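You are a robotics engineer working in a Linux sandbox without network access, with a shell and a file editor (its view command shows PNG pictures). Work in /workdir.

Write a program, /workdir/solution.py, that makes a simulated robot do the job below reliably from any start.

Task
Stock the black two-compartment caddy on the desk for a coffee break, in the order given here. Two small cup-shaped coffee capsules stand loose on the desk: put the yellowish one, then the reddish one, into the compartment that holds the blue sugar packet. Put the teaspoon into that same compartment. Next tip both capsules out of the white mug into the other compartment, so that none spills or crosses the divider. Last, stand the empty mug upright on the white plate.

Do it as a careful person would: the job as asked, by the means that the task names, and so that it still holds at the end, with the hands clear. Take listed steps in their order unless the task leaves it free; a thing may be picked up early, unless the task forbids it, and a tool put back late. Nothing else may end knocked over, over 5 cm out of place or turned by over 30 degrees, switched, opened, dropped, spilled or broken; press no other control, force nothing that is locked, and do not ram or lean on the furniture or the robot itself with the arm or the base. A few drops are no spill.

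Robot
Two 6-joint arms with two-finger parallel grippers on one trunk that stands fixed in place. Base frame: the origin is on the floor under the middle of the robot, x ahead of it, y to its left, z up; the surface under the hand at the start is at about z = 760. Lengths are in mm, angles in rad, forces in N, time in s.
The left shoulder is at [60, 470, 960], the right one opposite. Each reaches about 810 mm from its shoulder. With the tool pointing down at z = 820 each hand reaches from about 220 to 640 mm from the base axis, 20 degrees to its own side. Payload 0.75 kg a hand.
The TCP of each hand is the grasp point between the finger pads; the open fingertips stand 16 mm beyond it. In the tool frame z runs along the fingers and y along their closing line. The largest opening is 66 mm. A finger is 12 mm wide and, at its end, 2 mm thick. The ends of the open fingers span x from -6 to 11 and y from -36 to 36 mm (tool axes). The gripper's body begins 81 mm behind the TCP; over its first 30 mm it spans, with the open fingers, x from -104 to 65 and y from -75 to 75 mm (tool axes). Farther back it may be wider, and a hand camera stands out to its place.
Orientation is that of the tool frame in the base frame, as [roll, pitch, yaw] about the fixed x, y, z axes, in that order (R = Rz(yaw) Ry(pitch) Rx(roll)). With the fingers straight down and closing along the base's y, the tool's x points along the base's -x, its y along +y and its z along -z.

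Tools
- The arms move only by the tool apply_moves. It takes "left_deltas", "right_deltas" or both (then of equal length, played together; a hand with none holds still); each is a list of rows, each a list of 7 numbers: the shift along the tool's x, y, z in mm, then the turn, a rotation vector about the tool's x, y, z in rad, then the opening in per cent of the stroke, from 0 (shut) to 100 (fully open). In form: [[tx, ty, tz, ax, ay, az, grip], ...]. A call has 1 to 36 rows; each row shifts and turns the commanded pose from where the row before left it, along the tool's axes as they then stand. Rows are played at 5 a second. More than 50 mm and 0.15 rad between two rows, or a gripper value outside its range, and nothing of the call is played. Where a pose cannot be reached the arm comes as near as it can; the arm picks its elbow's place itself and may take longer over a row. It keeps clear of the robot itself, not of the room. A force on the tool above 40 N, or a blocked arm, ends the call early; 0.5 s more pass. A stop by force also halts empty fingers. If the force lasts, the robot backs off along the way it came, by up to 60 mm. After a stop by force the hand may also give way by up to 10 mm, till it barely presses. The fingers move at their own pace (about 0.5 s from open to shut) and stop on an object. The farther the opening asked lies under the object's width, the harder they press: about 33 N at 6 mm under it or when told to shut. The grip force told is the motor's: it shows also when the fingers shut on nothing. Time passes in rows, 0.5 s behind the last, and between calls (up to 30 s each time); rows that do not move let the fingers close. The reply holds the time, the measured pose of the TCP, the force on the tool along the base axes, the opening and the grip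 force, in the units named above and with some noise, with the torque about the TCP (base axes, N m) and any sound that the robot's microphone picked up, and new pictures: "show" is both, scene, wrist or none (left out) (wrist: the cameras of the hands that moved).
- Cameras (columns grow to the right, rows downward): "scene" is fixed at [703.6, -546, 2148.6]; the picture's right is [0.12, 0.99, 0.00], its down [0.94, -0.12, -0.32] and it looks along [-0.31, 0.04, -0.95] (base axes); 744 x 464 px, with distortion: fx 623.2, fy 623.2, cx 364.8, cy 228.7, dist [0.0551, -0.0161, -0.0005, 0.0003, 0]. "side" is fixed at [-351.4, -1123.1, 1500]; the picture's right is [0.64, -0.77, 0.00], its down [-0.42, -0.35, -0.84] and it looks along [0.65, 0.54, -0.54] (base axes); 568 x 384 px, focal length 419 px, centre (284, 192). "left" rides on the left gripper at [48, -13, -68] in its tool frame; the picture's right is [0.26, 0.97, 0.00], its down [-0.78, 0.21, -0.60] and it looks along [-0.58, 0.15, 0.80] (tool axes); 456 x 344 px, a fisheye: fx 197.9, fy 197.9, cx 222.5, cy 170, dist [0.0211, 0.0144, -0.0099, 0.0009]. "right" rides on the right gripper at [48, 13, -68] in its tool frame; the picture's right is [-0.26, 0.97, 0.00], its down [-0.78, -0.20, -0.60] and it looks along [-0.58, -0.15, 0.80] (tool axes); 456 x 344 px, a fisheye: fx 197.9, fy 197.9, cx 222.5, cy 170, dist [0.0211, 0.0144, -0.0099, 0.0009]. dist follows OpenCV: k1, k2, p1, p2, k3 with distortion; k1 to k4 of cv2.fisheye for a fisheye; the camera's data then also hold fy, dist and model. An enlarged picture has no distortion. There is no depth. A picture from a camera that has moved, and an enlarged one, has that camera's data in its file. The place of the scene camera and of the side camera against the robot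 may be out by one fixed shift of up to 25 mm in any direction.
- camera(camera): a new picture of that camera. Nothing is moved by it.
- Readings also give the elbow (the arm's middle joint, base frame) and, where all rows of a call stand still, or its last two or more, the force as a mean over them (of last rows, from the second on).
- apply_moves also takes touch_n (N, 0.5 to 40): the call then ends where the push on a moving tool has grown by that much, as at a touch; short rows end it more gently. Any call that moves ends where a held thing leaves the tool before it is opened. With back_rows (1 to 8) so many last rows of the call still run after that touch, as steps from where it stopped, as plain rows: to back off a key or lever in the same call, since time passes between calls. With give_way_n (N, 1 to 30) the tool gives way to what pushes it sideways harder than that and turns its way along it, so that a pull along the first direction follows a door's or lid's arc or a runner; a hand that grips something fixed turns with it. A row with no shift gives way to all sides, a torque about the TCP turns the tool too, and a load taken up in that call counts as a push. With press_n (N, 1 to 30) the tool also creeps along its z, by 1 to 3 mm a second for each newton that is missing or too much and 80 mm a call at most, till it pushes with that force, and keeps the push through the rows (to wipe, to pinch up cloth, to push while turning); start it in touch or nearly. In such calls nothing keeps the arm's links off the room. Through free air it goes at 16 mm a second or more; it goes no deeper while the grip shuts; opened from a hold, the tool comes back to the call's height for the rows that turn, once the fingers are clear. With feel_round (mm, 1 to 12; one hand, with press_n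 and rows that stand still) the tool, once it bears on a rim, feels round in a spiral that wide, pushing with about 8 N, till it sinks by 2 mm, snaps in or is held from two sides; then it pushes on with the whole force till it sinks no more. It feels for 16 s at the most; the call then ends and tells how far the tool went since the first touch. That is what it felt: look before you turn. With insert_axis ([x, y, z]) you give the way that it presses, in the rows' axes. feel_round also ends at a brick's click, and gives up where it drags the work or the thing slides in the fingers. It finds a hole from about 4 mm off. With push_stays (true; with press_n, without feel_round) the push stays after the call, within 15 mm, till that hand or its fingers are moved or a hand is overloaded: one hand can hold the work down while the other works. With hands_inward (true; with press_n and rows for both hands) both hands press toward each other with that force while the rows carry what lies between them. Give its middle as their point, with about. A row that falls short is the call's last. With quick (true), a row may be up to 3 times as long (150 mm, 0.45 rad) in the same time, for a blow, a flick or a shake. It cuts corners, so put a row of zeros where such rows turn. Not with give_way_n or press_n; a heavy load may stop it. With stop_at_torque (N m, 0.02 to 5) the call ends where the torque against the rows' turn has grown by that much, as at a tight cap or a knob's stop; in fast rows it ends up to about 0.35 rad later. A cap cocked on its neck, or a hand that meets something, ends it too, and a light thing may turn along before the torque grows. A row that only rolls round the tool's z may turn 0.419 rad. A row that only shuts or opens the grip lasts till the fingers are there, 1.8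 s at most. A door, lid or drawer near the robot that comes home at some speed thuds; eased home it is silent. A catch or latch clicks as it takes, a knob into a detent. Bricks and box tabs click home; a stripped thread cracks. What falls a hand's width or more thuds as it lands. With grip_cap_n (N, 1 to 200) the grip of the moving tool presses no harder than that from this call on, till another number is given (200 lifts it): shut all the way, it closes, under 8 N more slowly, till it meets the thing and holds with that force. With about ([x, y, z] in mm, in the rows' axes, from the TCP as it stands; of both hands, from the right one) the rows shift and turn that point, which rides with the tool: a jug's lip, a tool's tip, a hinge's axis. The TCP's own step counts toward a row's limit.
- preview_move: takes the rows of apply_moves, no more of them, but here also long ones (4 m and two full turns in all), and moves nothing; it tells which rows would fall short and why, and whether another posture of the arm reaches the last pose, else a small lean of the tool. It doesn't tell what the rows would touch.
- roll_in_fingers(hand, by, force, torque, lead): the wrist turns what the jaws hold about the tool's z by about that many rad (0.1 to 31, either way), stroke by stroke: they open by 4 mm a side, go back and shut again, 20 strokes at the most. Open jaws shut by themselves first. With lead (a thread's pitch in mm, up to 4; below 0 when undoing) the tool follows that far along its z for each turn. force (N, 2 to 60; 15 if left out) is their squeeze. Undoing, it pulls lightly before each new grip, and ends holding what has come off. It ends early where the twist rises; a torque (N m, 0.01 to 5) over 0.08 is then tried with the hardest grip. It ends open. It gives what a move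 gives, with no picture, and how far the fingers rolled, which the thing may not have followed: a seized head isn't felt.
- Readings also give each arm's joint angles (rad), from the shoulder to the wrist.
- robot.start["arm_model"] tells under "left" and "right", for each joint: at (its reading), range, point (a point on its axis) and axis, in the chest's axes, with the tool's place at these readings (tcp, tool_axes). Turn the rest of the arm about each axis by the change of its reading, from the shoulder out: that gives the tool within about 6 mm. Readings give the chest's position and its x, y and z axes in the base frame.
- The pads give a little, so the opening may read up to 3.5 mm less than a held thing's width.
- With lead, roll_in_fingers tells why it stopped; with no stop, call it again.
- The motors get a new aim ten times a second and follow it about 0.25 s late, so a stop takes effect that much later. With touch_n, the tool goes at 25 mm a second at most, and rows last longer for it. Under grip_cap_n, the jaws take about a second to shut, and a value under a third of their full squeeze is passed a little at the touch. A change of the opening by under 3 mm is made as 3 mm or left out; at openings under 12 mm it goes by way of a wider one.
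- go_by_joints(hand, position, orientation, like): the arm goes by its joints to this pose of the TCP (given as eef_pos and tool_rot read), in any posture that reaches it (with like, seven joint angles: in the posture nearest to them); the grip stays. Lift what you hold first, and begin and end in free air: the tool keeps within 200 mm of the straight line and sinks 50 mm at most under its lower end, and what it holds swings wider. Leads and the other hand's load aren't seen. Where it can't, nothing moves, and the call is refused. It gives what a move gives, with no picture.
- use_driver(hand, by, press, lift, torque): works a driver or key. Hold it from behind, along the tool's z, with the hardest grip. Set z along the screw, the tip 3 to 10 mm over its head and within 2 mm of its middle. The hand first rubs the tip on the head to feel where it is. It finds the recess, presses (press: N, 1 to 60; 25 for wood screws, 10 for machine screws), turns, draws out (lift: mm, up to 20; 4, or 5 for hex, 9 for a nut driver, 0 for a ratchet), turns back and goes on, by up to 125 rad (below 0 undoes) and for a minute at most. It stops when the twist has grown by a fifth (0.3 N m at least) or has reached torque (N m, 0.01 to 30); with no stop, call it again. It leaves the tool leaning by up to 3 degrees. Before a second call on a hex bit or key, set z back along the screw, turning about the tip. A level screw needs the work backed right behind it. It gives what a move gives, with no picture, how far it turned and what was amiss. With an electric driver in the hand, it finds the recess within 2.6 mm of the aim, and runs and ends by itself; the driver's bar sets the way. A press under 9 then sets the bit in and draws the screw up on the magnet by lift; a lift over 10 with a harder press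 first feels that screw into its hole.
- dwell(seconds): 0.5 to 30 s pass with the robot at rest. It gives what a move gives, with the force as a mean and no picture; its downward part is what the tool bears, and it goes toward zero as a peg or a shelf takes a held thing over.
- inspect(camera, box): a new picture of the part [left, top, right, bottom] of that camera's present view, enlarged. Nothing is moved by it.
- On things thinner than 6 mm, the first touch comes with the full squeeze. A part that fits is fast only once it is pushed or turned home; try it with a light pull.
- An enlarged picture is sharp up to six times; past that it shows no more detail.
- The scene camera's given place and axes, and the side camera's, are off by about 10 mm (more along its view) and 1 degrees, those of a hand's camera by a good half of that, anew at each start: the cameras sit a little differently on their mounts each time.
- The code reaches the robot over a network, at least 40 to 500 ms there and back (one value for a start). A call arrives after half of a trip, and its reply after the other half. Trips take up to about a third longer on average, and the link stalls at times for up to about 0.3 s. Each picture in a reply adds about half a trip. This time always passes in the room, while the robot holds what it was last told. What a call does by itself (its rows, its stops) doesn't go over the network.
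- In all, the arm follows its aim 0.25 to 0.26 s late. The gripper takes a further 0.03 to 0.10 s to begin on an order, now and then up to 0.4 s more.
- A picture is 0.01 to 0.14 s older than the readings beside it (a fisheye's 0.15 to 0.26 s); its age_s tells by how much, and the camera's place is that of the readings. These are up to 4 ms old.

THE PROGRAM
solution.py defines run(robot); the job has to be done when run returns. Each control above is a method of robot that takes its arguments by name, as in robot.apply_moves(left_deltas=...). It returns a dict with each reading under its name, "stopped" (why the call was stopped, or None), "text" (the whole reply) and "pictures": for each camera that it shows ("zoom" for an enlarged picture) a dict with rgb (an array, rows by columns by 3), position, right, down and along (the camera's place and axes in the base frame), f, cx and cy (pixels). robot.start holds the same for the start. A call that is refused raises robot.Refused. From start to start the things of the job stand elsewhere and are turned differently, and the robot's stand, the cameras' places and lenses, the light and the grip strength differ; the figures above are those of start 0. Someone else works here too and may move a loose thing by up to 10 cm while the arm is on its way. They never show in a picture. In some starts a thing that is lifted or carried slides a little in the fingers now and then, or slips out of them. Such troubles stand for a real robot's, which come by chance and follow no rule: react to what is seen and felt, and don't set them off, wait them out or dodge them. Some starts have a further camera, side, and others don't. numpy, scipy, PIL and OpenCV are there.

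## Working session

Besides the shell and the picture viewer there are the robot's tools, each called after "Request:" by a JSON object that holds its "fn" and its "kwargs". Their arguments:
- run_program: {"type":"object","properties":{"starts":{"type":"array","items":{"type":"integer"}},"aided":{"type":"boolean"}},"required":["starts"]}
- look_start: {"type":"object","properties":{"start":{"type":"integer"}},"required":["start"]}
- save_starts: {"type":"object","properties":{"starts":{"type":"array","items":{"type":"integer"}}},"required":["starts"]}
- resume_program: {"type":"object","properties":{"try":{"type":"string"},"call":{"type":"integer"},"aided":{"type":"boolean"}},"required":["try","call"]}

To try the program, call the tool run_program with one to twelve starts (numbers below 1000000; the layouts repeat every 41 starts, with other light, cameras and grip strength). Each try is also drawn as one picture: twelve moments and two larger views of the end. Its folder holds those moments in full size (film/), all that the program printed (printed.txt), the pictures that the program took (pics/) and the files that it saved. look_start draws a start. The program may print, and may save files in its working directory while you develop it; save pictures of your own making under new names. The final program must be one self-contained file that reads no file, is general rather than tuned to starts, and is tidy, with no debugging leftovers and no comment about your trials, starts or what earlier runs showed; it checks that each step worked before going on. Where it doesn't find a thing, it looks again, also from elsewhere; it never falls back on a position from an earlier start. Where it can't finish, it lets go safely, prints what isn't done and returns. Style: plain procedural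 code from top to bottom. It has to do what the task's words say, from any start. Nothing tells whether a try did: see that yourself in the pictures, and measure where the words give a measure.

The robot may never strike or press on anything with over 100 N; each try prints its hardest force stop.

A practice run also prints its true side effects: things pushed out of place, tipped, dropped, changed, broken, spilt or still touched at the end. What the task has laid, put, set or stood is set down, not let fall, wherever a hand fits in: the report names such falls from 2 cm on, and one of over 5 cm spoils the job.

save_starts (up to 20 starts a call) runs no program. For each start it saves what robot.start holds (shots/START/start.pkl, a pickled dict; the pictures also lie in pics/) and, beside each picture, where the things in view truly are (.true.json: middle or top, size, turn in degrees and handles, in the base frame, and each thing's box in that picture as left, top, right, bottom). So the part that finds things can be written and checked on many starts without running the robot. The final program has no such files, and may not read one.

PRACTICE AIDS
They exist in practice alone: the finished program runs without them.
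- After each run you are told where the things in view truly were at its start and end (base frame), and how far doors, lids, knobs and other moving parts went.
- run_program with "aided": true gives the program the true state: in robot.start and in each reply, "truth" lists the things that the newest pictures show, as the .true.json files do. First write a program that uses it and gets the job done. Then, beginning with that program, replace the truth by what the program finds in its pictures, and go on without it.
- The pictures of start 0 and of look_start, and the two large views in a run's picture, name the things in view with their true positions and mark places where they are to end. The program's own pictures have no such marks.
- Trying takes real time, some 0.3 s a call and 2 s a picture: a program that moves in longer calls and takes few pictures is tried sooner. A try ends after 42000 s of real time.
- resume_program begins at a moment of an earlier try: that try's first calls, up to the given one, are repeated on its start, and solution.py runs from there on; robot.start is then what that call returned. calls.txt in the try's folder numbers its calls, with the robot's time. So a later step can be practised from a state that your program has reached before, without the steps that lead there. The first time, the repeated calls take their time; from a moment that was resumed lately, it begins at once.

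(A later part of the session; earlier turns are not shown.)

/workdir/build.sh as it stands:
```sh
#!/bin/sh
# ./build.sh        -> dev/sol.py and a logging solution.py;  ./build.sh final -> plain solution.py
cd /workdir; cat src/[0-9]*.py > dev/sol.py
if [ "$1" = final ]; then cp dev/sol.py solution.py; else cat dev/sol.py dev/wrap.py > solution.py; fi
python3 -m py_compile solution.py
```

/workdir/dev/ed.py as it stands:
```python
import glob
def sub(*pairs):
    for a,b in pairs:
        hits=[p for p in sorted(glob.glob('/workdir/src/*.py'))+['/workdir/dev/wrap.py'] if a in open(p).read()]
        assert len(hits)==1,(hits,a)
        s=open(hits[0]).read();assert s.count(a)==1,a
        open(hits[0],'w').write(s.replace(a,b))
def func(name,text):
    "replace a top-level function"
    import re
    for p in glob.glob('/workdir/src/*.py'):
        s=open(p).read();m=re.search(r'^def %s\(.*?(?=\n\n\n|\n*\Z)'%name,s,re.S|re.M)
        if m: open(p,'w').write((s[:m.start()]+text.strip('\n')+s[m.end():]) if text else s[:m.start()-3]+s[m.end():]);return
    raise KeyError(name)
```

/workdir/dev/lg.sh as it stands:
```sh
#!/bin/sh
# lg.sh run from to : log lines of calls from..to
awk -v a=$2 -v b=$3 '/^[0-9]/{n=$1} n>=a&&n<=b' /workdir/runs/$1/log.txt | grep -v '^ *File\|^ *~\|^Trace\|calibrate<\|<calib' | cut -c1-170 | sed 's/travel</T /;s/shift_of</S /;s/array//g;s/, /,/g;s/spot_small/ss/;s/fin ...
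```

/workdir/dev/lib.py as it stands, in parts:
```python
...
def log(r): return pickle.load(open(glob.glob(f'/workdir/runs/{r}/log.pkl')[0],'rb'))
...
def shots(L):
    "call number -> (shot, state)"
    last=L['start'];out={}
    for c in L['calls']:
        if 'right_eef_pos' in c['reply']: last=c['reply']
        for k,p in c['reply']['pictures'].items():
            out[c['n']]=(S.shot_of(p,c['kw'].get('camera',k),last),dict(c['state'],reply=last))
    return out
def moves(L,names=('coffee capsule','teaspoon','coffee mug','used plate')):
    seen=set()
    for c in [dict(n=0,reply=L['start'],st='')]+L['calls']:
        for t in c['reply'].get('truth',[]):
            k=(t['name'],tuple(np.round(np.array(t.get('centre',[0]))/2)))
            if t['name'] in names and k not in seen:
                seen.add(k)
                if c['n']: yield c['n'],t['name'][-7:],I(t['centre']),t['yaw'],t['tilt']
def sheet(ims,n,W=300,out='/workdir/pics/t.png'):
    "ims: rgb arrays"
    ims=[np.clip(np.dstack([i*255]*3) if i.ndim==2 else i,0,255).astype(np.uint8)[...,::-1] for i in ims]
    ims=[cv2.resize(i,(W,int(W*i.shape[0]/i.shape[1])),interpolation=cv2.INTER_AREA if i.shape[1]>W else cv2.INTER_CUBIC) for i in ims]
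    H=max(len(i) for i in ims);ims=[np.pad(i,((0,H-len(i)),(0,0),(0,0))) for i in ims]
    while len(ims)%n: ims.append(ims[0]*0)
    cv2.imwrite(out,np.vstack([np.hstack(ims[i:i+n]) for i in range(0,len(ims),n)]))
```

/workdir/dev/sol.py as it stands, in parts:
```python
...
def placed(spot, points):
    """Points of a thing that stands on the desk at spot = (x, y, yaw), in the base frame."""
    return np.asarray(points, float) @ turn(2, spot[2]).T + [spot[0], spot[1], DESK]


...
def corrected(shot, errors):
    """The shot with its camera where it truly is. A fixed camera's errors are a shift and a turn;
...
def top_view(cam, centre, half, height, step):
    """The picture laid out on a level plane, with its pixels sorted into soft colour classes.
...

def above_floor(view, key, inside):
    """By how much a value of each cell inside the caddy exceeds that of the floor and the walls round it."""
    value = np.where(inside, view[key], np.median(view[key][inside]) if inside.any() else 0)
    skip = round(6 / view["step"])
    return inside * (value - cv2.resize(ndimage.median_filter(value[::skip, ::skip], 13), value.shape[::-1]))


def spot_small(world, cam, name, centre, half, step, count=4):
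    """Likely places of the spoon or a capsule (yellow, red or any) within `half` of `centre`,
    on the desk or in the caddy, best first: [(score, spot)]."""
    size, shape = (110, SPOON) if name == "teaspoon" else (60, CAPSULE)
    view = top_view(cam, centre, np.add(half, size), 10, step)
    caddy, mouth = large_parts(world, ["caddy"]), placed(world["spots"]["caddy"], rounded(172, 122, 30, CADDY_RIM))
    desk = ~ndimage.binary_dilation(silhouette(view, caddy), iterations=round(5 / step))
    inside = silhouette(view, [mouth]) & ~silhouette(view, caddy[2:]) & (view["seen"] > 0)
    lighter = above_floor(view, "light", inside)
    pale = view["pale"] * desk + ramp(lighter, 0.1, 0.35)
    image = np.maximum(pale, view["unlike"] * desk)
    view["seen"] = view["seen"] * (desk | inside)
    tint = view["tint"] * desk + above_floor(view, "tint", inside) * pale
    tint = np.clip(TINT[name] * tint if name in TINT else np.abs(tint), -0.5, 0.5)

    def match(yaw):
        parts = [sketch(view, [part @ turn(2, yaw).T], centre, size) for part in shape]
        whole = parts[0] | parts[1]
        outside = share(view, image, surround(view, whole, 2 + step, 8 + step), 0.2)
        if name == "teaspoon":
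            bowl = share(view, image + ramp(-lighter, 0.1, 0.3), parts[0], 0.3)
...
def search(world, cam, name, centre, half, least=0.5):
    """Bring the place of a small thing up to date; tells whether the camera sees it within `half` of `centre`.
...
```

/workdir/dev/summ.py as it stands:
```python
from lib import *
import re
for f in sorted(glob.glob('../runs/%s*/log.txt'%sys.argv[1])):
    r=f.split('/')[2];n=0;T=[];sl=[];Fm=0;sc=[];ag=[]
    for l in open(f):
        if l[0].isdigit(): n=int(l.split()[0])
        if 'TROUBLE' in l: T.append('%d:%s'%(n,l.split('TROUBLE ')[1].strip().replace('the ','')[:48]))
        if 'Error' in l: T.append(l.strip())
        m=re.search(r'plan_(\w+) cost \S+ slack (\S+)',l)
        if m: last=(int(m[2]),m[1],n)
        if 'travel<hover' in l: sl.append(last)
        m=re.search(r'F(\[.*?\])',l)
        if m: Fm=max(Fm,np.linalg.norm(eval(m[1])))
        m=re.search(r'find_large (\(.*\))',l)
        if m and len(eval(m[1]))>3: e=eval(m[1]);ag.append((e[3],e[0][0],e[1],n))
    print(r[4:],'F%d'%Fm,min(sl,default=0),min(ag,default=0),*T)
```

Request:
{"fn": "run_program", "kwargs": {"starts": [45,55,58,57,72,73,61,44], "aided": true}}

```text
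start 45: the program ran to its end; ended at 293 s after 142 calls; force stops 0; side effects: none; picture: runs/014_start45/film.png
truly, at the start (base frame, mm): coffee capsule middle [644.0, -616.0, 773.0], turned -134.0 degrees; caddy top [564.0, -701.0, 764.0], turned 132.0 degrees; coffee capsule middle [731.0, -597.0, 773.0], turned -153.0 degrees; teaspoon middle [671.0, -370.0, 767.0], turned 41.0 degrees; coffee mug middle [251.0, -770.0, 807.0], turned 132.0 degrees; caddy top [477.0, -780.0, 764.0], turned 132.0 degrees; coffee capsule middle [275.0, -796.0, 780.0], turned 132.0 degrees; coffee capsule middle [252.0, -771.0, 780.0], turned 132.0 degrees; used plate middle [177.0, -961.0, 770.0], turned 58.0 degrees
truly, at the end (base frame, mm): coffee capsule middle [518.0, -675.0, 777.0], turned 110.0 degrees; caddy top [564.0, -701.0, 764.0], turned 132.0 degrees; coffee capsule middle [484.0, -627.0, 777.0], turned 95.0 degrees; teaspoon middle [671.0, -370.0, 767.0], turned 41.0 degrees; coffee mug middle [251.0, -770.0, 807.0], turned 132.0 degrees; caddy top [477.0, -780.0, 764.0], turned 132.0 degrees; coffee capsule middle [275.0, -796.0, 780.0], turned 132.0 degrees; coffee capsule middle [252.0, -771.0, 780.0], turned 132.0 degrees; used plate middle [177.0, -961.0, 770.0], turned 58.0 degrees
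truly, parts that move: handwheel turns from 0 (shut) to 360 (open) degrees: -0 at the start, -0 to -0 on the way, -0 at the end; stitch selector turns from 0 (shut) to 70 (open) degrees: 0 at the start, 0 to 0 on the way, 0 at the end; winder spindle turns from 0 (shut) to 360 (open) degrees: 0 at the start, 0 to 0 on the way, 0 at the end; sewing speed dial turns from 0 (shut) to 70 (open) degrees: 0 at the start, 0 to 0 on the way, 0 at the end; letter scale tare button slides from 0 (shut) to 2 (open) mm: -0 at the start, -0 to -0 on the way, -0 at the end; charger contact 1 slides from 0 (shut) to 4 (open) mm: -0 at the start, -0 to -0 on the way, -0 at the end; charger contact 2 slides from 0 (shut) to 4 (open) mm: -0 at the start, -0 to -0 on the way, -0 at the end; charger contact 3 slides from 0 (shut) to 4 (open) mm: -0 at the start, -0 to -0 on the way, -0 at the end
Not done, because the hand can't get at the red capsule: put the red capsule beside the sugar; put the teaspoon beside the sugar; tip the mug out into the other compartment; stand the mug on the plate; make sure of both capsules in the other compartment

start 55: the program ran to its end; ended at 351 s after 136 calls; force stops 0; side effects: none; picture: runs/014_start55/film.png
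truly, at the start (base frame, mm): coffee capsule middle [507.0, -503.0, 773.0], turned -55.0 degrees; caddy top [520.0, -728.0, 764.0], turned 128.0 degrees; coffee capsule middle [611.0, -616.0, 773.0], turned -38.0 degrees; teaspoon middle [753.0, -409.0, 767.0], turned -84.0 degrees; coffee mug middle [203.0, -775.0, 807.0], turned 128.0 degrees; caddy top [428.0, -800.0, 764.0], turned 128.0 degrees; coffee capsule middle [225.0, -803.0, 780.0], turned 128.0 degrees; coffee capsule middle [204.0, -776.0, 780.0], turned 128.0 degrees; used plate middle [96.0, -941.0, 770.0], turned -78.0 degrees
truly, at the end (base frame, mm): coffee capsule middle [466.0, -683.0, 777.0], turned -58.0 degrees; caddy top [521.0, -727.0, 764.0], turned 127.0 degrees; coffee capsule middle [510.0, -730.0, 777.0], turned -131.0 degrees; teaspoon middle [520.0, -671.0, 771.0], turned 119.0 degrees; coffee mug middle [89.0, -928.0, 814.0], turned 117.0 degrees; caddy top [428.0, -798.0, 764.0], turned 127.0 degrees; coffee capsule middle [354.0, -674.0, 777.0], turned 76.0 degrees; coffee capsule middle [420.0, -796.0, 777.0], turned 65.0 degrees; used plate middle [96.0, -941.0, 770.0], turned -78.0 degrees
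truly, parts that move: handwheel turns from 0 (shut) to 360 (open) degrees: -0 at the start, -0 to -0 on the way, -0 at the end; stitch selector turns from 0 (shut) to 70 (open) degrees: 0 at the start, 0 to 0 on the way, 0 at the end; winder spindle turns from 0 (shut) to 360 (open) degrees: 0 at the start, 0 to 0 on the way, 0 at the end; charger contact 1 slides from 0 (shut) to 4 (open) mm: -0 at the start, -0 to -0 on the way, -0 at the end; charger contact 2 slides from 0 (shut) to 4 (open) mm: -0 at the start, -0 to -0 on the way, -0 at the end; letter scale tare button slides from 0 (shut) to 2 (open) mm: -0 at the start, -0 to -0 on the way, -0 at the end; charger contact 3 slides from 0 (shut) to 4 (open) mm: -0 at the start, -0 to -0 on the way, -0 at the end; charger contact 4 slides from 0 (shut) to 4 (open) mm: -0 at the start, -0 to -0 on the way, -0 at the end

start 58: the program ran to its end; ended at 400 s after 162 calls; force stops 0; side effects: none; picture: runs/014_start58/film.png
truly, at the start (base frame, mm): coffee capsule middle [557.0, -495.0, 773.0], turned 113.0 degrees; caddy top [548.0, -661.0, 764.0], turned 141.0 degrees; coffee capsule middle [650.0, -497.0, 773.0], turned 70.0 degrees; teaspoon middle [742.0, -357.0, 767.0], turned 57.0 degrees; coffee mug middle [251.0, -780.0, 807.0], turned 141.0 degrees; caddy top [475.0, -753.0, 764.0], turned 141.0 degrees; coffee capsule middle [278.0, -802.0, 780.0], turned 141.0 degrees; coffee capsule middle [252.0, -781.0, 780.0], turned 141.0 degrees; used plate middle [351.0, -957.0, 770.0], turned 144.0 degrees
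truly, at the end (base frame, mm): coffee capsule middle [484.0, -631.0, 777.0], turned 128.0 degrees; caddy top [548.0, -661.0, 764.0], turned 141.0 degrees; coffee capsule middle [555.0, -653.0, 777.0], turned -28.0 degrees; teaspoon middle [760.0, -361.0, 767.0], turned 62.0 degrees; coffee mug middle [251.0, -780.0, 807.0], turned 141.0 degrees; caddy top [475.0, -753.0, 764.0], turned 141.0 degrees; coffee capsule middle [278.0, -802.0, 780.0], turned 141.0 degrees; coffee capsule middle [252.0, -781.0, 780.0], turned 141.0 degrees; used plate middle [351.0, -957.0, 770.0], turned 144.0 degrees
truly, parts that move: handwheel turns from 0 (shut) to 360 (open) degrees: -0 at the start, -0 to -0 on the way, -0 at the end; charger contact 3 slides from 0 (shut) to 4 (open) mm: -0 at the start, -0 to -0 on the way, -0 at the end; charger contact 4 slides from 0 (shut) to 4 (open) mm: -0 at the start, -0 to -0 on the way, -0 at the end; letter scale tare button slides from 0 (shut) to 2 (open) mm: -0 at the start, -0 to -0 on the way, -0 at the end; charger contact 1 slides from 0 (shut) to 4 (open) mm: -0 at the start, -0 to -0 on the way, -0 at the end; charger contact 2 slides from 0 (shut) to 4 (open) mm: -0 at the start, -0 to -0 on the way, -0 at the end; sewing machine switch turns from 0 (shut) to 20 (open) degrees: -0 at the start, -0 to -0 on the way, -0 at the end; sewing speed dial turns from 0 (shut) to 70 (open) degrees: 0 at the start, 0 to 0 on the way, 0 at the end
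Not done, because the fingers missed the teaspoon: put the teaspoon beside the sugar; tip the mug out into the other compartment; stand the mug on the plate; make sure of both capsules in the other compartment

start 57: the program ran to its end; ended at 345 s after 181 calls; force stops 0; side effects: none; picture: runs/014_start57/film.png
truly, at the start (base frame, mm): coffee capsule middle [561.0, -549.0, 773.0], turned -117.0 degrees; caddy top [516.0, -729.0, 764.0], turned 140.0 degrees; coffee capsule middle [721.0, -515.0, 773.0], turned -140.0 degrees; teaspoon middle [628.0, -394.0, 767.0], turned 109.0 degrees; coffee mug middle [215.0, -839.0, 807.0], turned 140.0 degrees; caddy top [440.0, -818.0, 764.0], turned 140.0 degrees; coffee capsule middle [242.0, -862.0, 780.0], turned 140.0 degrees; coffee capsule middle [216.0, -840.0, 780.0], turned 140.0 degrees; used plate middle [271.0, -1018.0, 770.0], turned 140.0 degrees
truly, at the end (base frame, mm): coffee capsule middle [462.0, -703.0, 777.0], turned -90.0 degrees; caddy top [517.0, -729.0, 764.0], turned 139.0 degrees; coffee capsule middle [434.0, -642.0, 777.0], turned 99.0 degrees; teaspoon middle [516.0, -701.0, 771.0], turned 141.0 degrees; coffee mug middle [279.0, -1006.0, 814.0], turned 72.0 degrees; caddy top [440.0, -817.0, 764.0], turned 139.0 degrees; coffee capsule middle [317.0, -750.0, 777.0], turned 134.0 degrees; coffee capsule middle [396.0, -750.0, 777.0], turned 56.0 degrees; used plate middle [271.0, -1018.0, 770.0], turned 140.0 degrees
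truly, parts that move: handwheel turns from 0 (shut) to 360 (open) degrees: -0 at the start, -0 to -0 on the way, -0 at the end; stitch selector turns from 0 (shut) to 70 (open) degrees: 0 at the start, 0 to 0 on the way, 0 at the end; winder spindle turns from 0 (shut) to 360 (open) degrees: 0 at the start, 0 to 0 on the way, 0 at the end; sewing speed dial turns from 0 (shut) to 70 (open) degrees: 0 at the start, 0 to 0 on the way, 0 at the end; letter scale tare button slides from 0 (shut) to 2 (open) mm: -0 at the start, -0 to -0 on the way, -0 at the end; charger contact 1 slides from 0 (shut) to 4 (open) mm: -0 at the start, -0 to -0 on the way, -0 at the end; charger contact 2 slides from 0 (shut) to 4 (open) mm: -0 at the start, -0 to -0 on the way, -0 at the end; charger contact 3 slides from 0 (shut) to 4 (open) mm: -0 at the start, -0 to -0 on the way, -0 at the end

start 72: the program ran to its end; ended at 238 s after 105 calls; force stops 0; side effects: none; picture: runs/014_start72/film.png
truly, at the start (base frame, mm): coffee capsule middle [487.0, -541.0, 773.0], turned -172.0 degrees; caddy top [466.0, -797.0, 764.0], turned 142.0 degrees; coffee capsule middle [582.0, -568.0, 773.0], turned 176.0 degrees; teaspoon middle [646.0, -461.0, 767.0], turned -77.0 degrees; coffee mug middle [169.0, -918.0, 807.0], turned 142.0 degrees; caddy top [393.0, -889.0, 764.0], turned 142.0 degrees; coffee capsule middle [170.0, -918.0, 780.0], turned 142.0 degrees; used plate middle [112.0, -1117.0, 770.0], turned -169.0 degrees
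truly, at the end (base frame, mm): coffee capsule middle [412.0, -774.0, 777.0], turned -122.0 degrees; coffee capsule middle [460.0, -809.0, 777.0], turned -133.0 degrees; teaspoon middle [448.0, -755.0, 771.0], turned 141.0 degrees; coffee mug middle [111.0, -1105.0, 814.0], turned 74.0 degrees; caddy top [393.0, -889.0, 764.0], turned 142.0 degrees; coffee capsule middle [268.0, -832.0, 777.0], turned 79.0 degrees; coffee capsule middle [295.0, -779.0, 777.0], turned 175.0 degrees; used plate middle [112.0, -1117.0, 770.0], turned -169.0 degrees
truly, parts that move: stitch selector turns from 0 (shut) to 70 (open) degrees: 0 at the start, 0 to 0 on the way, 0 at the end; sewing speed dial turns from 0 (shut) to 70 (open) degrees: 0 at the start, 0 to 0 on the way, 0 at the end; handwheel turns from 0 (shut) to 360 (open) degrees: -0 at the start, -0 to -0 on the way, -0 at the end; winder spindle turns from 0 (shut) to 360 (open) degrees: 0 at the start, 0 to 0 on the way, 0 at the end; sewing machine switch turns from 0 (shut) to 20 (open) degrees: -0 at the start, -0 to -0 on the way, -0 at the end; bobbin cover slides from 0 (shut) to 28 (open) mm: 0 at the start, 0 to 0 on the way, 0 at the end; sewing start key slides from 0 (shut) to 3 (open) mm: -0 at the start, -0 to -0 on the way, -0 at the end; needle bar slides from 0 (shut) to 22 (open) mm: 0.3 at the start, 0.3 to 0.3 on the way, 0.3 at the end

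start 73: the program ran to its end; ended at 235 s after 115 calls; force stops 0; side effects: none; picture: runs/014_start73/film.png
truly, at the start (base frame, mm): coffee capsule middle [475.0, -513.0, 773.0], turned 159.0 degrees; caddy top [527.0, -718.0, 764.0], turned 140.0 degrees; coffee capsule middle [649.0, -615.0, 773.0], turned 88.0 degrees; teaspoon middle [662.0, -483.0, 767.0], turned -106.0 degrees; coffee mug middle [228.0, -832.0, 807.0], turned 140.0 degrees; caddy top [452.0, -808.0, 764.0], turned 140.0 degrees; coffee capsule middle [255.0, -854.0, 780.0], turned 140.0 degrees; coffee capsule middle [228.0, -833.0, 780.0], turned 140.0 degrees; used plate middle [332.0, -1005.0, 770.0], turned 136.0 degrees
truly, at the end (base frame, mm): coffee capsule middle [472.0, -695.0, 777.0], turned 155.0 degrees; caddy top [527.0, -718.0, 764.0], turned 140.0 degrees; coffee capsule middle [530.0, -722.0, 777.0], turned 32.0 degrees; teaspoon middle [492.0, -644.0, 771.0], turned 133.0 degrees; coffee mug middle [339.0, -988.0, 814.0], turned 92.0 degrees; caddy top [452.0, -808.0, 764.0], turned 140.0 degrees; coffee capsule middle [385.0, -754.0, 777.0], turned 167.0 degrees; coffee capsule middle [366.0, -786.0, 777.0], turned -121.0 degrees; used plate middle [332.0, -1005.0, 770.0], turned 136.0 degrees
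truly, parts that move: letter scale tare button slides from 0 (shut) to 2 (open) mm: -0 at the start, -0 to -0 on the way, -0 at the end; charger contact 1 slides from 0 (shut) to 4 (open) mm: -0 at the start, -0 to -0 on the way, -0 at the end; charger contact 2 slides from 0 (shut) to 4 (open) mm: -0 at the start, -0 to -0 on the way, -0 at the end; charger contact 3 slides from 0 (shut) to 4 (open) mm: -0 at the start, -0 to -0 on the way, -0 at the end; charger contact 4 slides from 0 (shut) to 4 (open) mm: -0 at the start, -0 to -0 on the way, -0 at the end; handwheel turns from 0 (shut) to 360 (open) degrees: -0 at the start, -0 to -0 on the way, -0 at the end; stitch selector turns from 0 (shut) to 70 (open) degrees: 0 at the start, 0 to 0 on the way, 0 at the end; winder spindle turns from 0 (shut) to 360 (open) degrees: 0 at the start, 0 to 0 on the way, 0 at the end

start 61: the program ran to its end; ended at 231 s after 114 calls; force stops 0; side effects: none; picture: runs/014_start61/film.png
truly, at the start (base frame, mm): coffee capsule middle [505.0, -286.0, 773.0], turned -36.0 degrees; caddy top [485.0, -401.0, 764.0], turned -176.0 degrees; coffee capsule middle [444.0, -296.0, 773.0], turned 71.0 degrees; teaspoon middle [447.0, -31.0, 767.0], turned -124.0 degrees; coffee mug middle [347.0, -690.0, 807.0], turned -176.0 degrees; caddy top [493.0, -518.0, 764.0], turned -176.0 degrees; coffee capsule middle [382.0, -688.0, 780.0], turned -176.0 degrees; coffee capsule middle [348.0, -690.0, 780.0], turned -176.0 degrees; used plate middle [544.0, -738.0, 770.0], turned -175.0 degrees; sharpener crank middle [308.0, 536.0, 801.0], turned to 0.0 degrees (shut 0.0, open 360.0); blunt pencil middle [323.0, 461.0, 763.0], turned -175.0 degrees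; shavings drawer middle [290.0, 589.0, 780.0], slid to 0.0 (shut 0.0, open 60.0); blunt pencil middle [325.0, 436.0, 763.0], turned -176.0 degrees; stitch selector middle [606.0, -204.0, 965.0], turned to 0.0 degrees (shut 0.0, open 70.0)
truly, at the end (base frame, mm): coffee capsule middle [454.0, -417.0, 777.0], turned -24.0 degrees; caddy top [485.0, -401.0, 764.0], turned -176.0 degrees; coffee capsule middle [390.0, -419.0, 777.0], turned 92.0 degrees; teaspoon middle [403.0, -386.0, 771.0], turned -176.0 degrees; coffee mug middle [534.0, -726.0, 814.0], turned 123.0 degrees; caddy top [493.0, -517.0, 764.0], turned -176.0 degrees; coffee capsule middle [612.0, -485.0, 777.0], turned 19.0 degrees; coffee capsule middle [629.0, -513.0, 777.0], turned 97.0 degrees; used plate middle [544.0, -738.0, 770.0], turned -175.0 degrees; sharpener crank middle [308.0, 536.0, 801.0], turned to 0.0 degrees (shut 0.0, open 360.0); blunt pencil middle [323.0, 461.0, 763.0], turned -175.0 degrees; shavings drawer middle [290.0, 589.0, 780.0], slid to 0.0 (shut 0.0, open 60.0); blunt pencil middle [325.0, 436.0, 763.0], turned -176.0 degrees
truly, parts that move: sharpener crank turns from 0 (shut) to 360 (open) degrees: 0 at the start, 0 to 0 on the way, 0 at the end; shavings drawer slides from 0 (shut) to 60 (open) mm: 0 at the start, 0 to 0 on the way, 0 at the end; stitch selector turns from 0 (shut) to 70 (open) degrees: 0 at the start, 0 to 0 on the way, 0 at the end; handwheel turns from 0 (shut) to 360 (open) degrees: -0 at the start, -0 to -0 on the way, -0 at the end; winder spindle turns from 0 (shut) to 360 (open) degrees: 0 at the start, 0 to 0 on the way, 0 at the end; sewing speed dial turns from 0 (shut) to 70 (open) degrees: 0 at the start, 0 to 0 on the way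, 0 at the end; letter scale tare button slides from 0 (shut) to 2 (open) mm: -0 at the start, -0 to -0 on the way, -0 at the end; charger contact 1 slides from 0 (shut) to 4 (open) mm: -0 at the start, -0 to -0 on the way, -0 at the end

start 44: the program ran to its end; ended at 265 s after 123 calls; force stops 0; side effects: none; picture: runs/014_start44/film.png
truly, at the start (base frame, mm): coffee capsule middle [335.0, 206.0, 773.0], turned 57.0 degrees; caddy top [430.0, 38.0, 764.0], turned -178.0 degrees; coffee capsule middle [416.0, 210.0, 773.0], turned -59.0 degrees; teaspoon middle [356.0, 260.0, 767.0], turned -177.0 degrees; coffee mug middle [282.0, -246.0, 807.0], turned -178.0 degrees; caddy top [434.0, -79.0, 764.0], turned -178.0 degrees; coffee capsule middle [317.0, -245.0, 780.0], turned -178.0 degrees; coffee capsule middle [283.0, -246.0, 780.0], turned -178.0 degrees; used plate middle [327.0, -408.0, 770.0], turned -176.0 degrees; sewing start key middle [562.0, 505.0, 950.0], slid to -0.0 (shut 0.0, open 3.0); presser foot lever middle [603.0, 553.0, 965.0], turned to 0.1 degrees (shut 0.0, open 50.0); stitch selector middle [558.0, 231.0, 965.0], turned to 0.0 degrees (shut 0.0, open 70.0); bobbin cover middle [551.0, 504.0, 830.0], slid to 0.0 (shut 0.0, open 28.0); winder spindle middle [632.0, 237.0, 1033.0], turned to 0.0 degrees (shut 0.0, open 360.0); wound bobbin middle [561.0, 505.0, 822.0], turned -178.0 degrees; presser foot middle [602.0, 506.0, 848.0], slid to -0.0 (shut 0.0, open 6.0)
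truly, at the end (base frame, mm): coffee capsule middle [394.0, 28.0, 777.0], turned -158.0 degrees; caddy top [429.0, 39.0, 764.0], turned -178.0 degrees; coffee capsule middle [320.0, 22.0, 777.0], turned -61.0 degrees; teaspoon middle [356.0, 56.0, 771.0], turned 1.0 degrees; coffee mug middle [312.0, -403.0, 814.0], turned 174.0 degrees; caddy top [433.0, -78.0, 764.0], turned -178.0 degrees; coffee capsule middle [321.0, -86.0, 777.0], turned -40.0 degrees; coffee capsule middle [287.0, -73.0, 778.0], turned -72.0 degrees; used plate middle [327.0, -408.0, 770.0], turned -176.0 degrees; sewing start key middle [562.0, 505.0, 950.0], slid to -0.0 (shut 0.0, open 3.0); presser foot lever middle [603.0, 553.0, 965.0], turned to 0.1 degrees (shut 0.0, open 50.0); ink pad middle [378.0, -723.0, 766.0], turned -88.0 degrees; rubber stamp middle [458.0, -720.0, 794.0], turned -88.0 degrees; bobbin cover middle [551.0, 504.0, 830.0], slid to 0.0 (shut 0.0, open 28.0); wound bobbin middle [561.0, 505.0, 822.0], turned -178.0 degrees
truly, parts that move: sewing start key slides from 0 (shut) to 3 (open) mm: -0 at the start, -0 to -0 on the way, -0 at the end; presser foot lever turns from 0 (shut) to 50 (open) degrees: 0.1 at the start, 0.1 to 0.1 on the way, 0.1 at the end; stitch selector turns from 0 (shut) to 70 (open) degrees: 0 at the start, 0 to 0 on the way, 0 at the end; bobbin cover slides from 0 (shut) to 28 (open) mm: 0 at the start, 0 to 0 on the way, 0 at the end; winder spindle turns from 0 (shut) to 360 (open) degrees: 0 at the start, 0 to 0 on the way, 0 at the end; presser foot slides from 0 (shut) to 6 (open) mm: -0 at the start, -0 to -0 on the way, -0 at the end; needle bar slides from 0 (shut) to 22 (open) mm: 0.3 at the start, 0.3 to 0.3 on the way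, 0.3 at the end; presser bar slides from 0 (shut) to 16 (open) mm: 0 at the start, 0 to 0 on the way, 0 at the end
```

```bash
cd /workdir/dev && python3 summ.py 014
```

```text
start44 F30 (4, 'spoon_release', 84) (0.77, 's', 'plate', 122)
start45 F29 (2, 'capsule_grasp', 85) (0.91, 's', 'mug', 1) 23:yellow capsule has moved 65:red capsule doesn't show in compartment 73:red capsule is no longer where it was 80:hand can't get at red capsule 88:red capsule is no longer where it was 106:red capsule is no longer where it was 112:hand can't get at red capsule 136:red capsule is no longer where it was 142:hand can't get at red capsule
start55 F32 (4, 'spoon_release', 98) (0.91, 's', 'caddy', 1) 44:red capsule has moved 81:teaspoon slipped out of fingers
start57 F26 (4, 'spoon_release', 81) (0.8, 'r', 'mug', 119) 142:1 of mug's capsules can be seen in compartment 165:1 of mug's capsules can be seen in compartment
start58 F27 (9, 'capsule_release', 47) (0.98, 's', 'mug', 1) 67:fingers missed teaspoon 80:fingers missed teaspoon 93:fingers missed teaspoon 106:fingers missed teaspoon 119:fingers missed teaspoon 132:fingers missed teaspoon 145:fingers missed teaspoon 160:fingers missed teaspoon
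start61 F25 (4, 'spoon_release', 73) (0.87, 's', 'mug', 17)
start72 F32 (4, 'spoon_release', 70) (0.9, 's', 'caddy', 37)
start73 F31 (4, 'spoon_release', 72) (0.8, 'r', 'plate', 107)
```

```bash
cd /workdir; dev/lg.sh 014_start45 56 72; echo; dev/lg.sh 014_start58 57 68;  cd dev; python3 -c "
from lib import *
print([m for m in moves(log('014_start58')) if m[1]=='easpoon']);print([m for m in moves(log('014_start55')) if m[1]=='easpoon'])
L=log('014_start45');sh=shots(L);ims=[sh[n][0]['rgb'] for n in sh if 64<=n<=68 and sh[n][0]['rgb'].shape[1]<700][:3]
L=log('014_start57');sh=shots(L);ims+=[sh[n][0]['rgb'] for n in sh if 121<=n<=142 and sh[n][0]['rgb'].shape[1]<700 and sh[n][0].get('model')!='fisheye'][:5]
sheet(ims,4,300)
" | sed 's/, /,/g'
```

```text
56 set_fingers<take r t124 rows4 at[24,251,18] gap30.8/8N F[-19,0,6]
57 withdraw<take r t126 rows9 at[-27,247,69] gap30.8/8N F[22,-2,-8]
 plan_capsule_release cost 0.90 slack 9 [-106,52,32] [-107.42 51.82 -0.11 0.29 0.18 0.02]
58 T hover r t132 rows21 at[-106,51,178] gap30.8/8N F[4,-1,6]
59 S hover
 fl (scene,caddy,True,0.96,[0,0],-49)
60 reach<set_down r t134 rows9 at[-106,52,59] gap30.8/8N F[4,-2,5]
61 set_down<stock r t137 rows7 at[-106,52,30] gap30.8/8N F[2,-1,7]
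62 set_fingers<set_down r t138 rows4 at[-106,53,30] gap46.9/0N F[8,-3,8]
63 withdraw<set_down r t142 rows12 at[-105,50,173] gap46.9/0N F[1,0,-8]
64 stock
 ss red r 2.5 [(0.83,-109,51)]
65 sharpen<search
 ss red r 1.0 []
 TROUBLE the red capsule doesnt show in the compartment
66 T park r t148 rows24 at[-398,-382,378] gap65.8/0N F[3,7,-8]
67 survey<overview
 fl (scene,caddy,True,0.97,[0,0],-49)
 fl (scene,plate,True,1.0,[-64,-401],1)
 fl (scene,mug,True,0.93,[-139,-221],132)
 ss red s 2.5 [(0.97,-109,48)]
68 sharpen<search
 ss red s 1.0 []
 ss red s 2.5 [(0.92,-108,48),(0.87,93,231),(0.49,367,-579),(0.49,593,-166)]
69 sharpen<search
 ss red s 1.0 []
70 sharpen<search
 ss red s 1.0 [(0.83,93,234)]
 plan_capsule_grasp cost 1.46 slack 5 [83,233,17] [ 2.36 0.9 -0.1 ]
71 T hover r t158 rows36 at[26,234,71] gap65.8/0N F[-17,3,6]
72 T hover r t159 rows1 at[26,234,70] gap65.8/0N F[-16,3,6]

57 survey<overview
 fl (scene,caddy,True,1.0,[0,0],-38)
 fl (scene,plate,True,1.0,[32,-294],0)
 fl (scene,mug,True,0.98,[-139,-221],142)
 ss tea s 2.5 [(0.9,-40,418),(0.64,-214,561),(0.49,-214,618),(0.48,-591,231)]
58 sharpen<search
 ss tea s 1.0 [(0.85,-40,418)]
59 sharpen<search
 ss tea s 1.0 [(0.59,-213,564)]
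 plan_spoon_grasp cost 0.53 slack 30 [-42,389,20] [ 0.82 -0.1 -0.61 -0.28 -18.03]
60 T hover r t134 rows29 at[-67,360,84] gap66.0/0N F[-18,0,4]
61 S hover
 ss tea r 2.5 [(0.78,-42,416)]
 ss tea r 1.0 [(0.83,-42,416)]
 plan_spoon_grasp cost 0.56 slack 30 [-42,388,20] [ 0.82 -0.1 -0.61 -0.28 -18.03]
62 reach<take r t138 rows5 at[-47,365,49] gap30.0/0N F[-20,0,4]
63 S take
 ss tea r 2.5 [(0.73,-40,414)]
 ss tea r 1.0 [(0.79,-40,412)]
 plan_spoon_grasp cost 0.49 slack 30 [-41,384,20] [ 0.82 -0.1 -0.61 -0.28 -18.03]
64 reach<take r t142 rows6 at[-41,384,21] gap30.0/0N F[-20,-2,6]
65 take<stock r t143 rows3 at[-41,385,17] gap30.0/0N F[-22,-2,6]
66 set_fingers<take r t145 rows4 at[-41,385,18] gap0.0/26N F[-10,-1,5]
67 set_fingers<take r t146 rows4 at[-41,386,18] gap30.0/0N F[-18,-1,6]
 TROUBLE the fingers missed the teaspoon
68 withdraw<travel r t148 rows7 at[-70,359,75] gap30.0/0N F[23,1,-6]
[(79,'easpoon',[747,-358,767],60.0,13),(131,'easpoon',[749,-359,767],61.0,0),(144,'easpoon',[760,-361,767],62.0,18)]
[(78,'easpoon',[764,-407,769],-92.0,45),(80,'easpoon',[745,-410,767],-91.0,13),(96,'easpoon',[751,-410,770],-95.0,50),(97,'easpoon',[751,-410,769],-95.0,50),(98,'easpoon',[701,-384,834],-94.0,49),(99,'easpoon',[509,-674,938],118.0,86),(101,'easpoon',[511,-674,821],119.0,85),(102,'easpoon',[508,-677,818],118.0,85),(103,'easpoon',[509,-675,794],119.0,85),(104,'easpoon',[519,-672,771],119.0,13),(105,'easpoon',[518,-672,771],119.0,13)]
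```

View /workdir/pics/t.png

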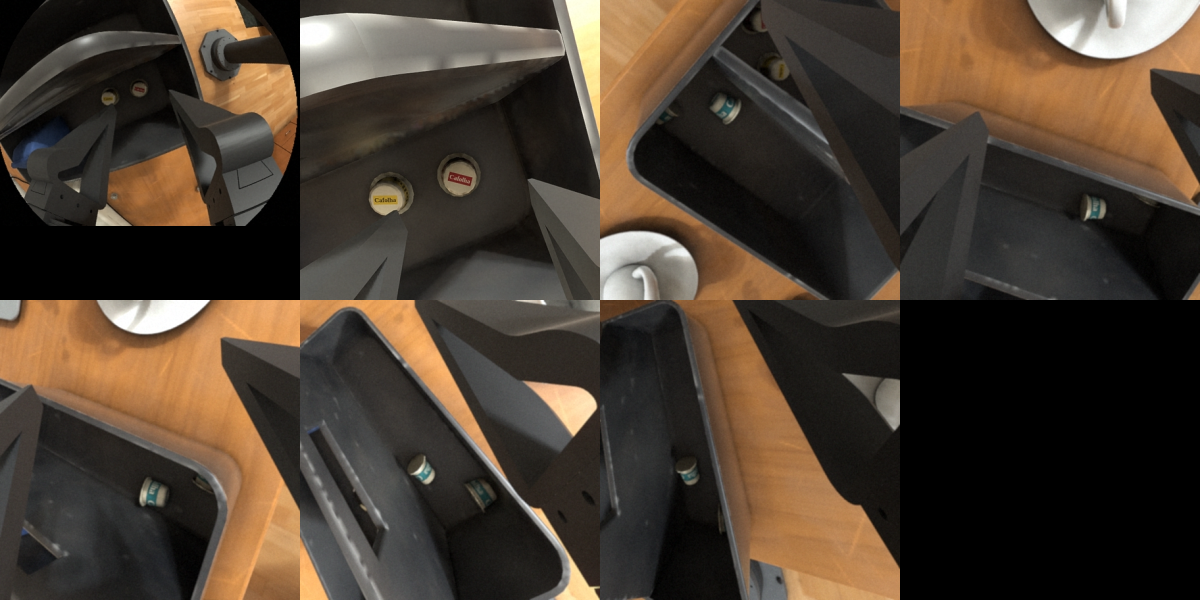

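```bash
cd /workdir/dev && python3 - <<'E'
from ed import *
sub(('lighter = above_floor(view, "light", inside)','lighter = above_floor(view, np.log(view["rgb"].max(-1) + 6), inside)'),
('above_floor(view, "tint", inside)','above_floor(view, view["tint"], inside)'),
('def above_floor(view, key, inside):','def above_floor(view, value, inside):'),
('np.where(inside, view[key], np.median(view[key][inside])','np.where(inside, value, np.median(value[inside])'))
E
cd ..; ./build.sh; cd dev; cat > mk_zooms.py <<'E'
# collect every fine look at a capsule with the true capsule places
from lib import *
import re
Z=[]
for f in sorted(glob.glob('../runs/01[3-9]*/log.txt')):
    r=f.split('/')[2];L=log(r);sh=shots(L);n=0;lines=open(f).read().split('\n');coarse=[];k=0
    for l in lines:
        if l[:1].isdigit(): n=int(l.split()[0])
        m=re.search(r'spot_small (\w+) (\w) (\S+) (\[.*\])',l)
        if not m or m[1] not in('red','yel'): continue
        if m[3]=='2.5': coarse=eval(m[4]);k=0
        elif k<len(coarse):
            s,w=sh[n];w.pop('reply');Z.append(dict(r=r,n=n,name=m[1],shot=s,w=w,at=np.r_[S.placed(w['spots']['caddy'],[*coarse[k][1:],0])[:2],0],uv=coarse[k][1:],old=(eval(m[4]) or [[0]])[0][0]));k+=1
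pickle.dump(Z,open('/tmp/zooms.pkl','wb'));print(len(Z))
ims=[];seen=set()
for z in Z:
    key=(z['r'][4:],z['uv'][0]>60)
    if z['name']=='red' and z['shot']['source']=='scene' and key not in seen:
        seen.add(key);ims.append(S.top_view(S.corrected(z['shot'],z['w']['errors']),z['at'],35,10,.5)['rgb']);print(key,z['old'],end=' ')
sheet(ims,8,130)
E
OMP_NUM_THREADS=1 python3 mk_zooms.py
```

```text
Traceback (most recent call last):
  File "/workdir/dev/mk_zooms.py", line 13, in <module>
    s,w=sh[n];w.pop('reply');Z.append(dict(r=r,n=n,name=m[1],shot=s,w=w,at=np.r_[S.placed(w['spots']['caddy'],[*coarse[k][1:],0])[:2],0],uv=coarse[k][1:],old=(eval(m[4]) or [[0]])[0][0]));k+=1
              ~~~~~^^^^^^^^^
KeyError: 'reply'
```

View /workdir/pics/t.png

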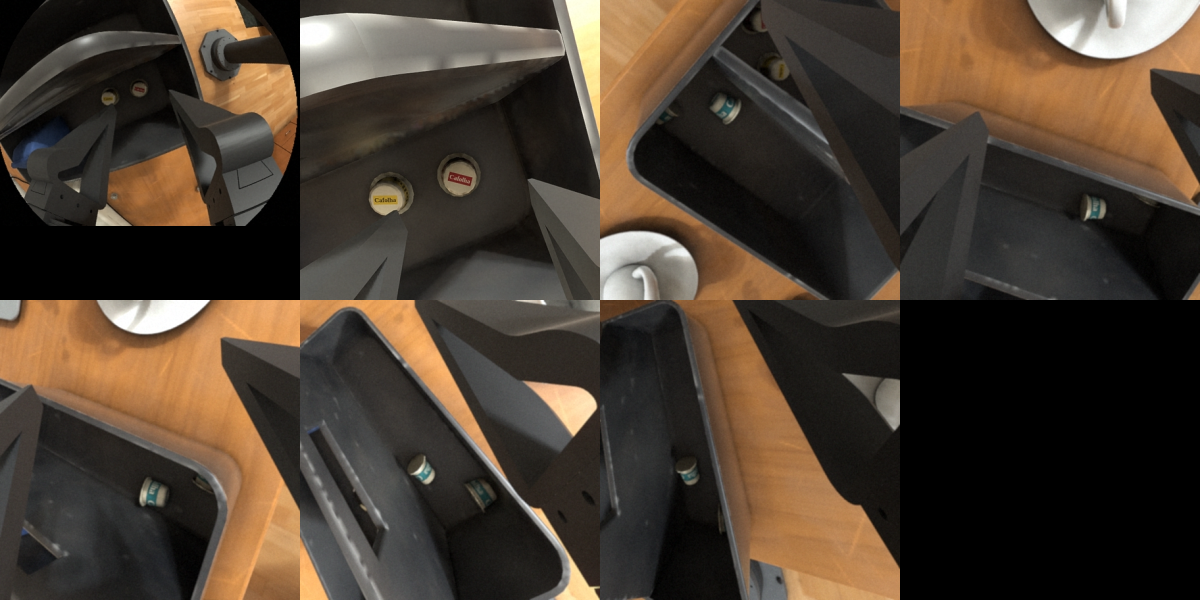

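```bash
cd /workdir/dev && sed -i "s/w.pop('reply')/w.pop('reply',0)/" mk_zooms.py && rm ../pics/t.png && OMP_NUM_THREADS=1 python3 mk_zooms.py
```

```text
181
('start45', False) 0.98 ('start45', True) 0.84 ('start50', False) 1.0 ('start50', True) 0.66 ('start44', False) 0.94 ('start44', True) 0.62 ('start55', False) 0.99 ('start57', False) 1.0 ('start58', False) 0.99 ('start61', False) 0.91 ('start61', True) 0.65 ('start72', False) 0.98 ('start72', True) 0.55 ('start73', False) 0.98 ('start73', True) 0.76 
```

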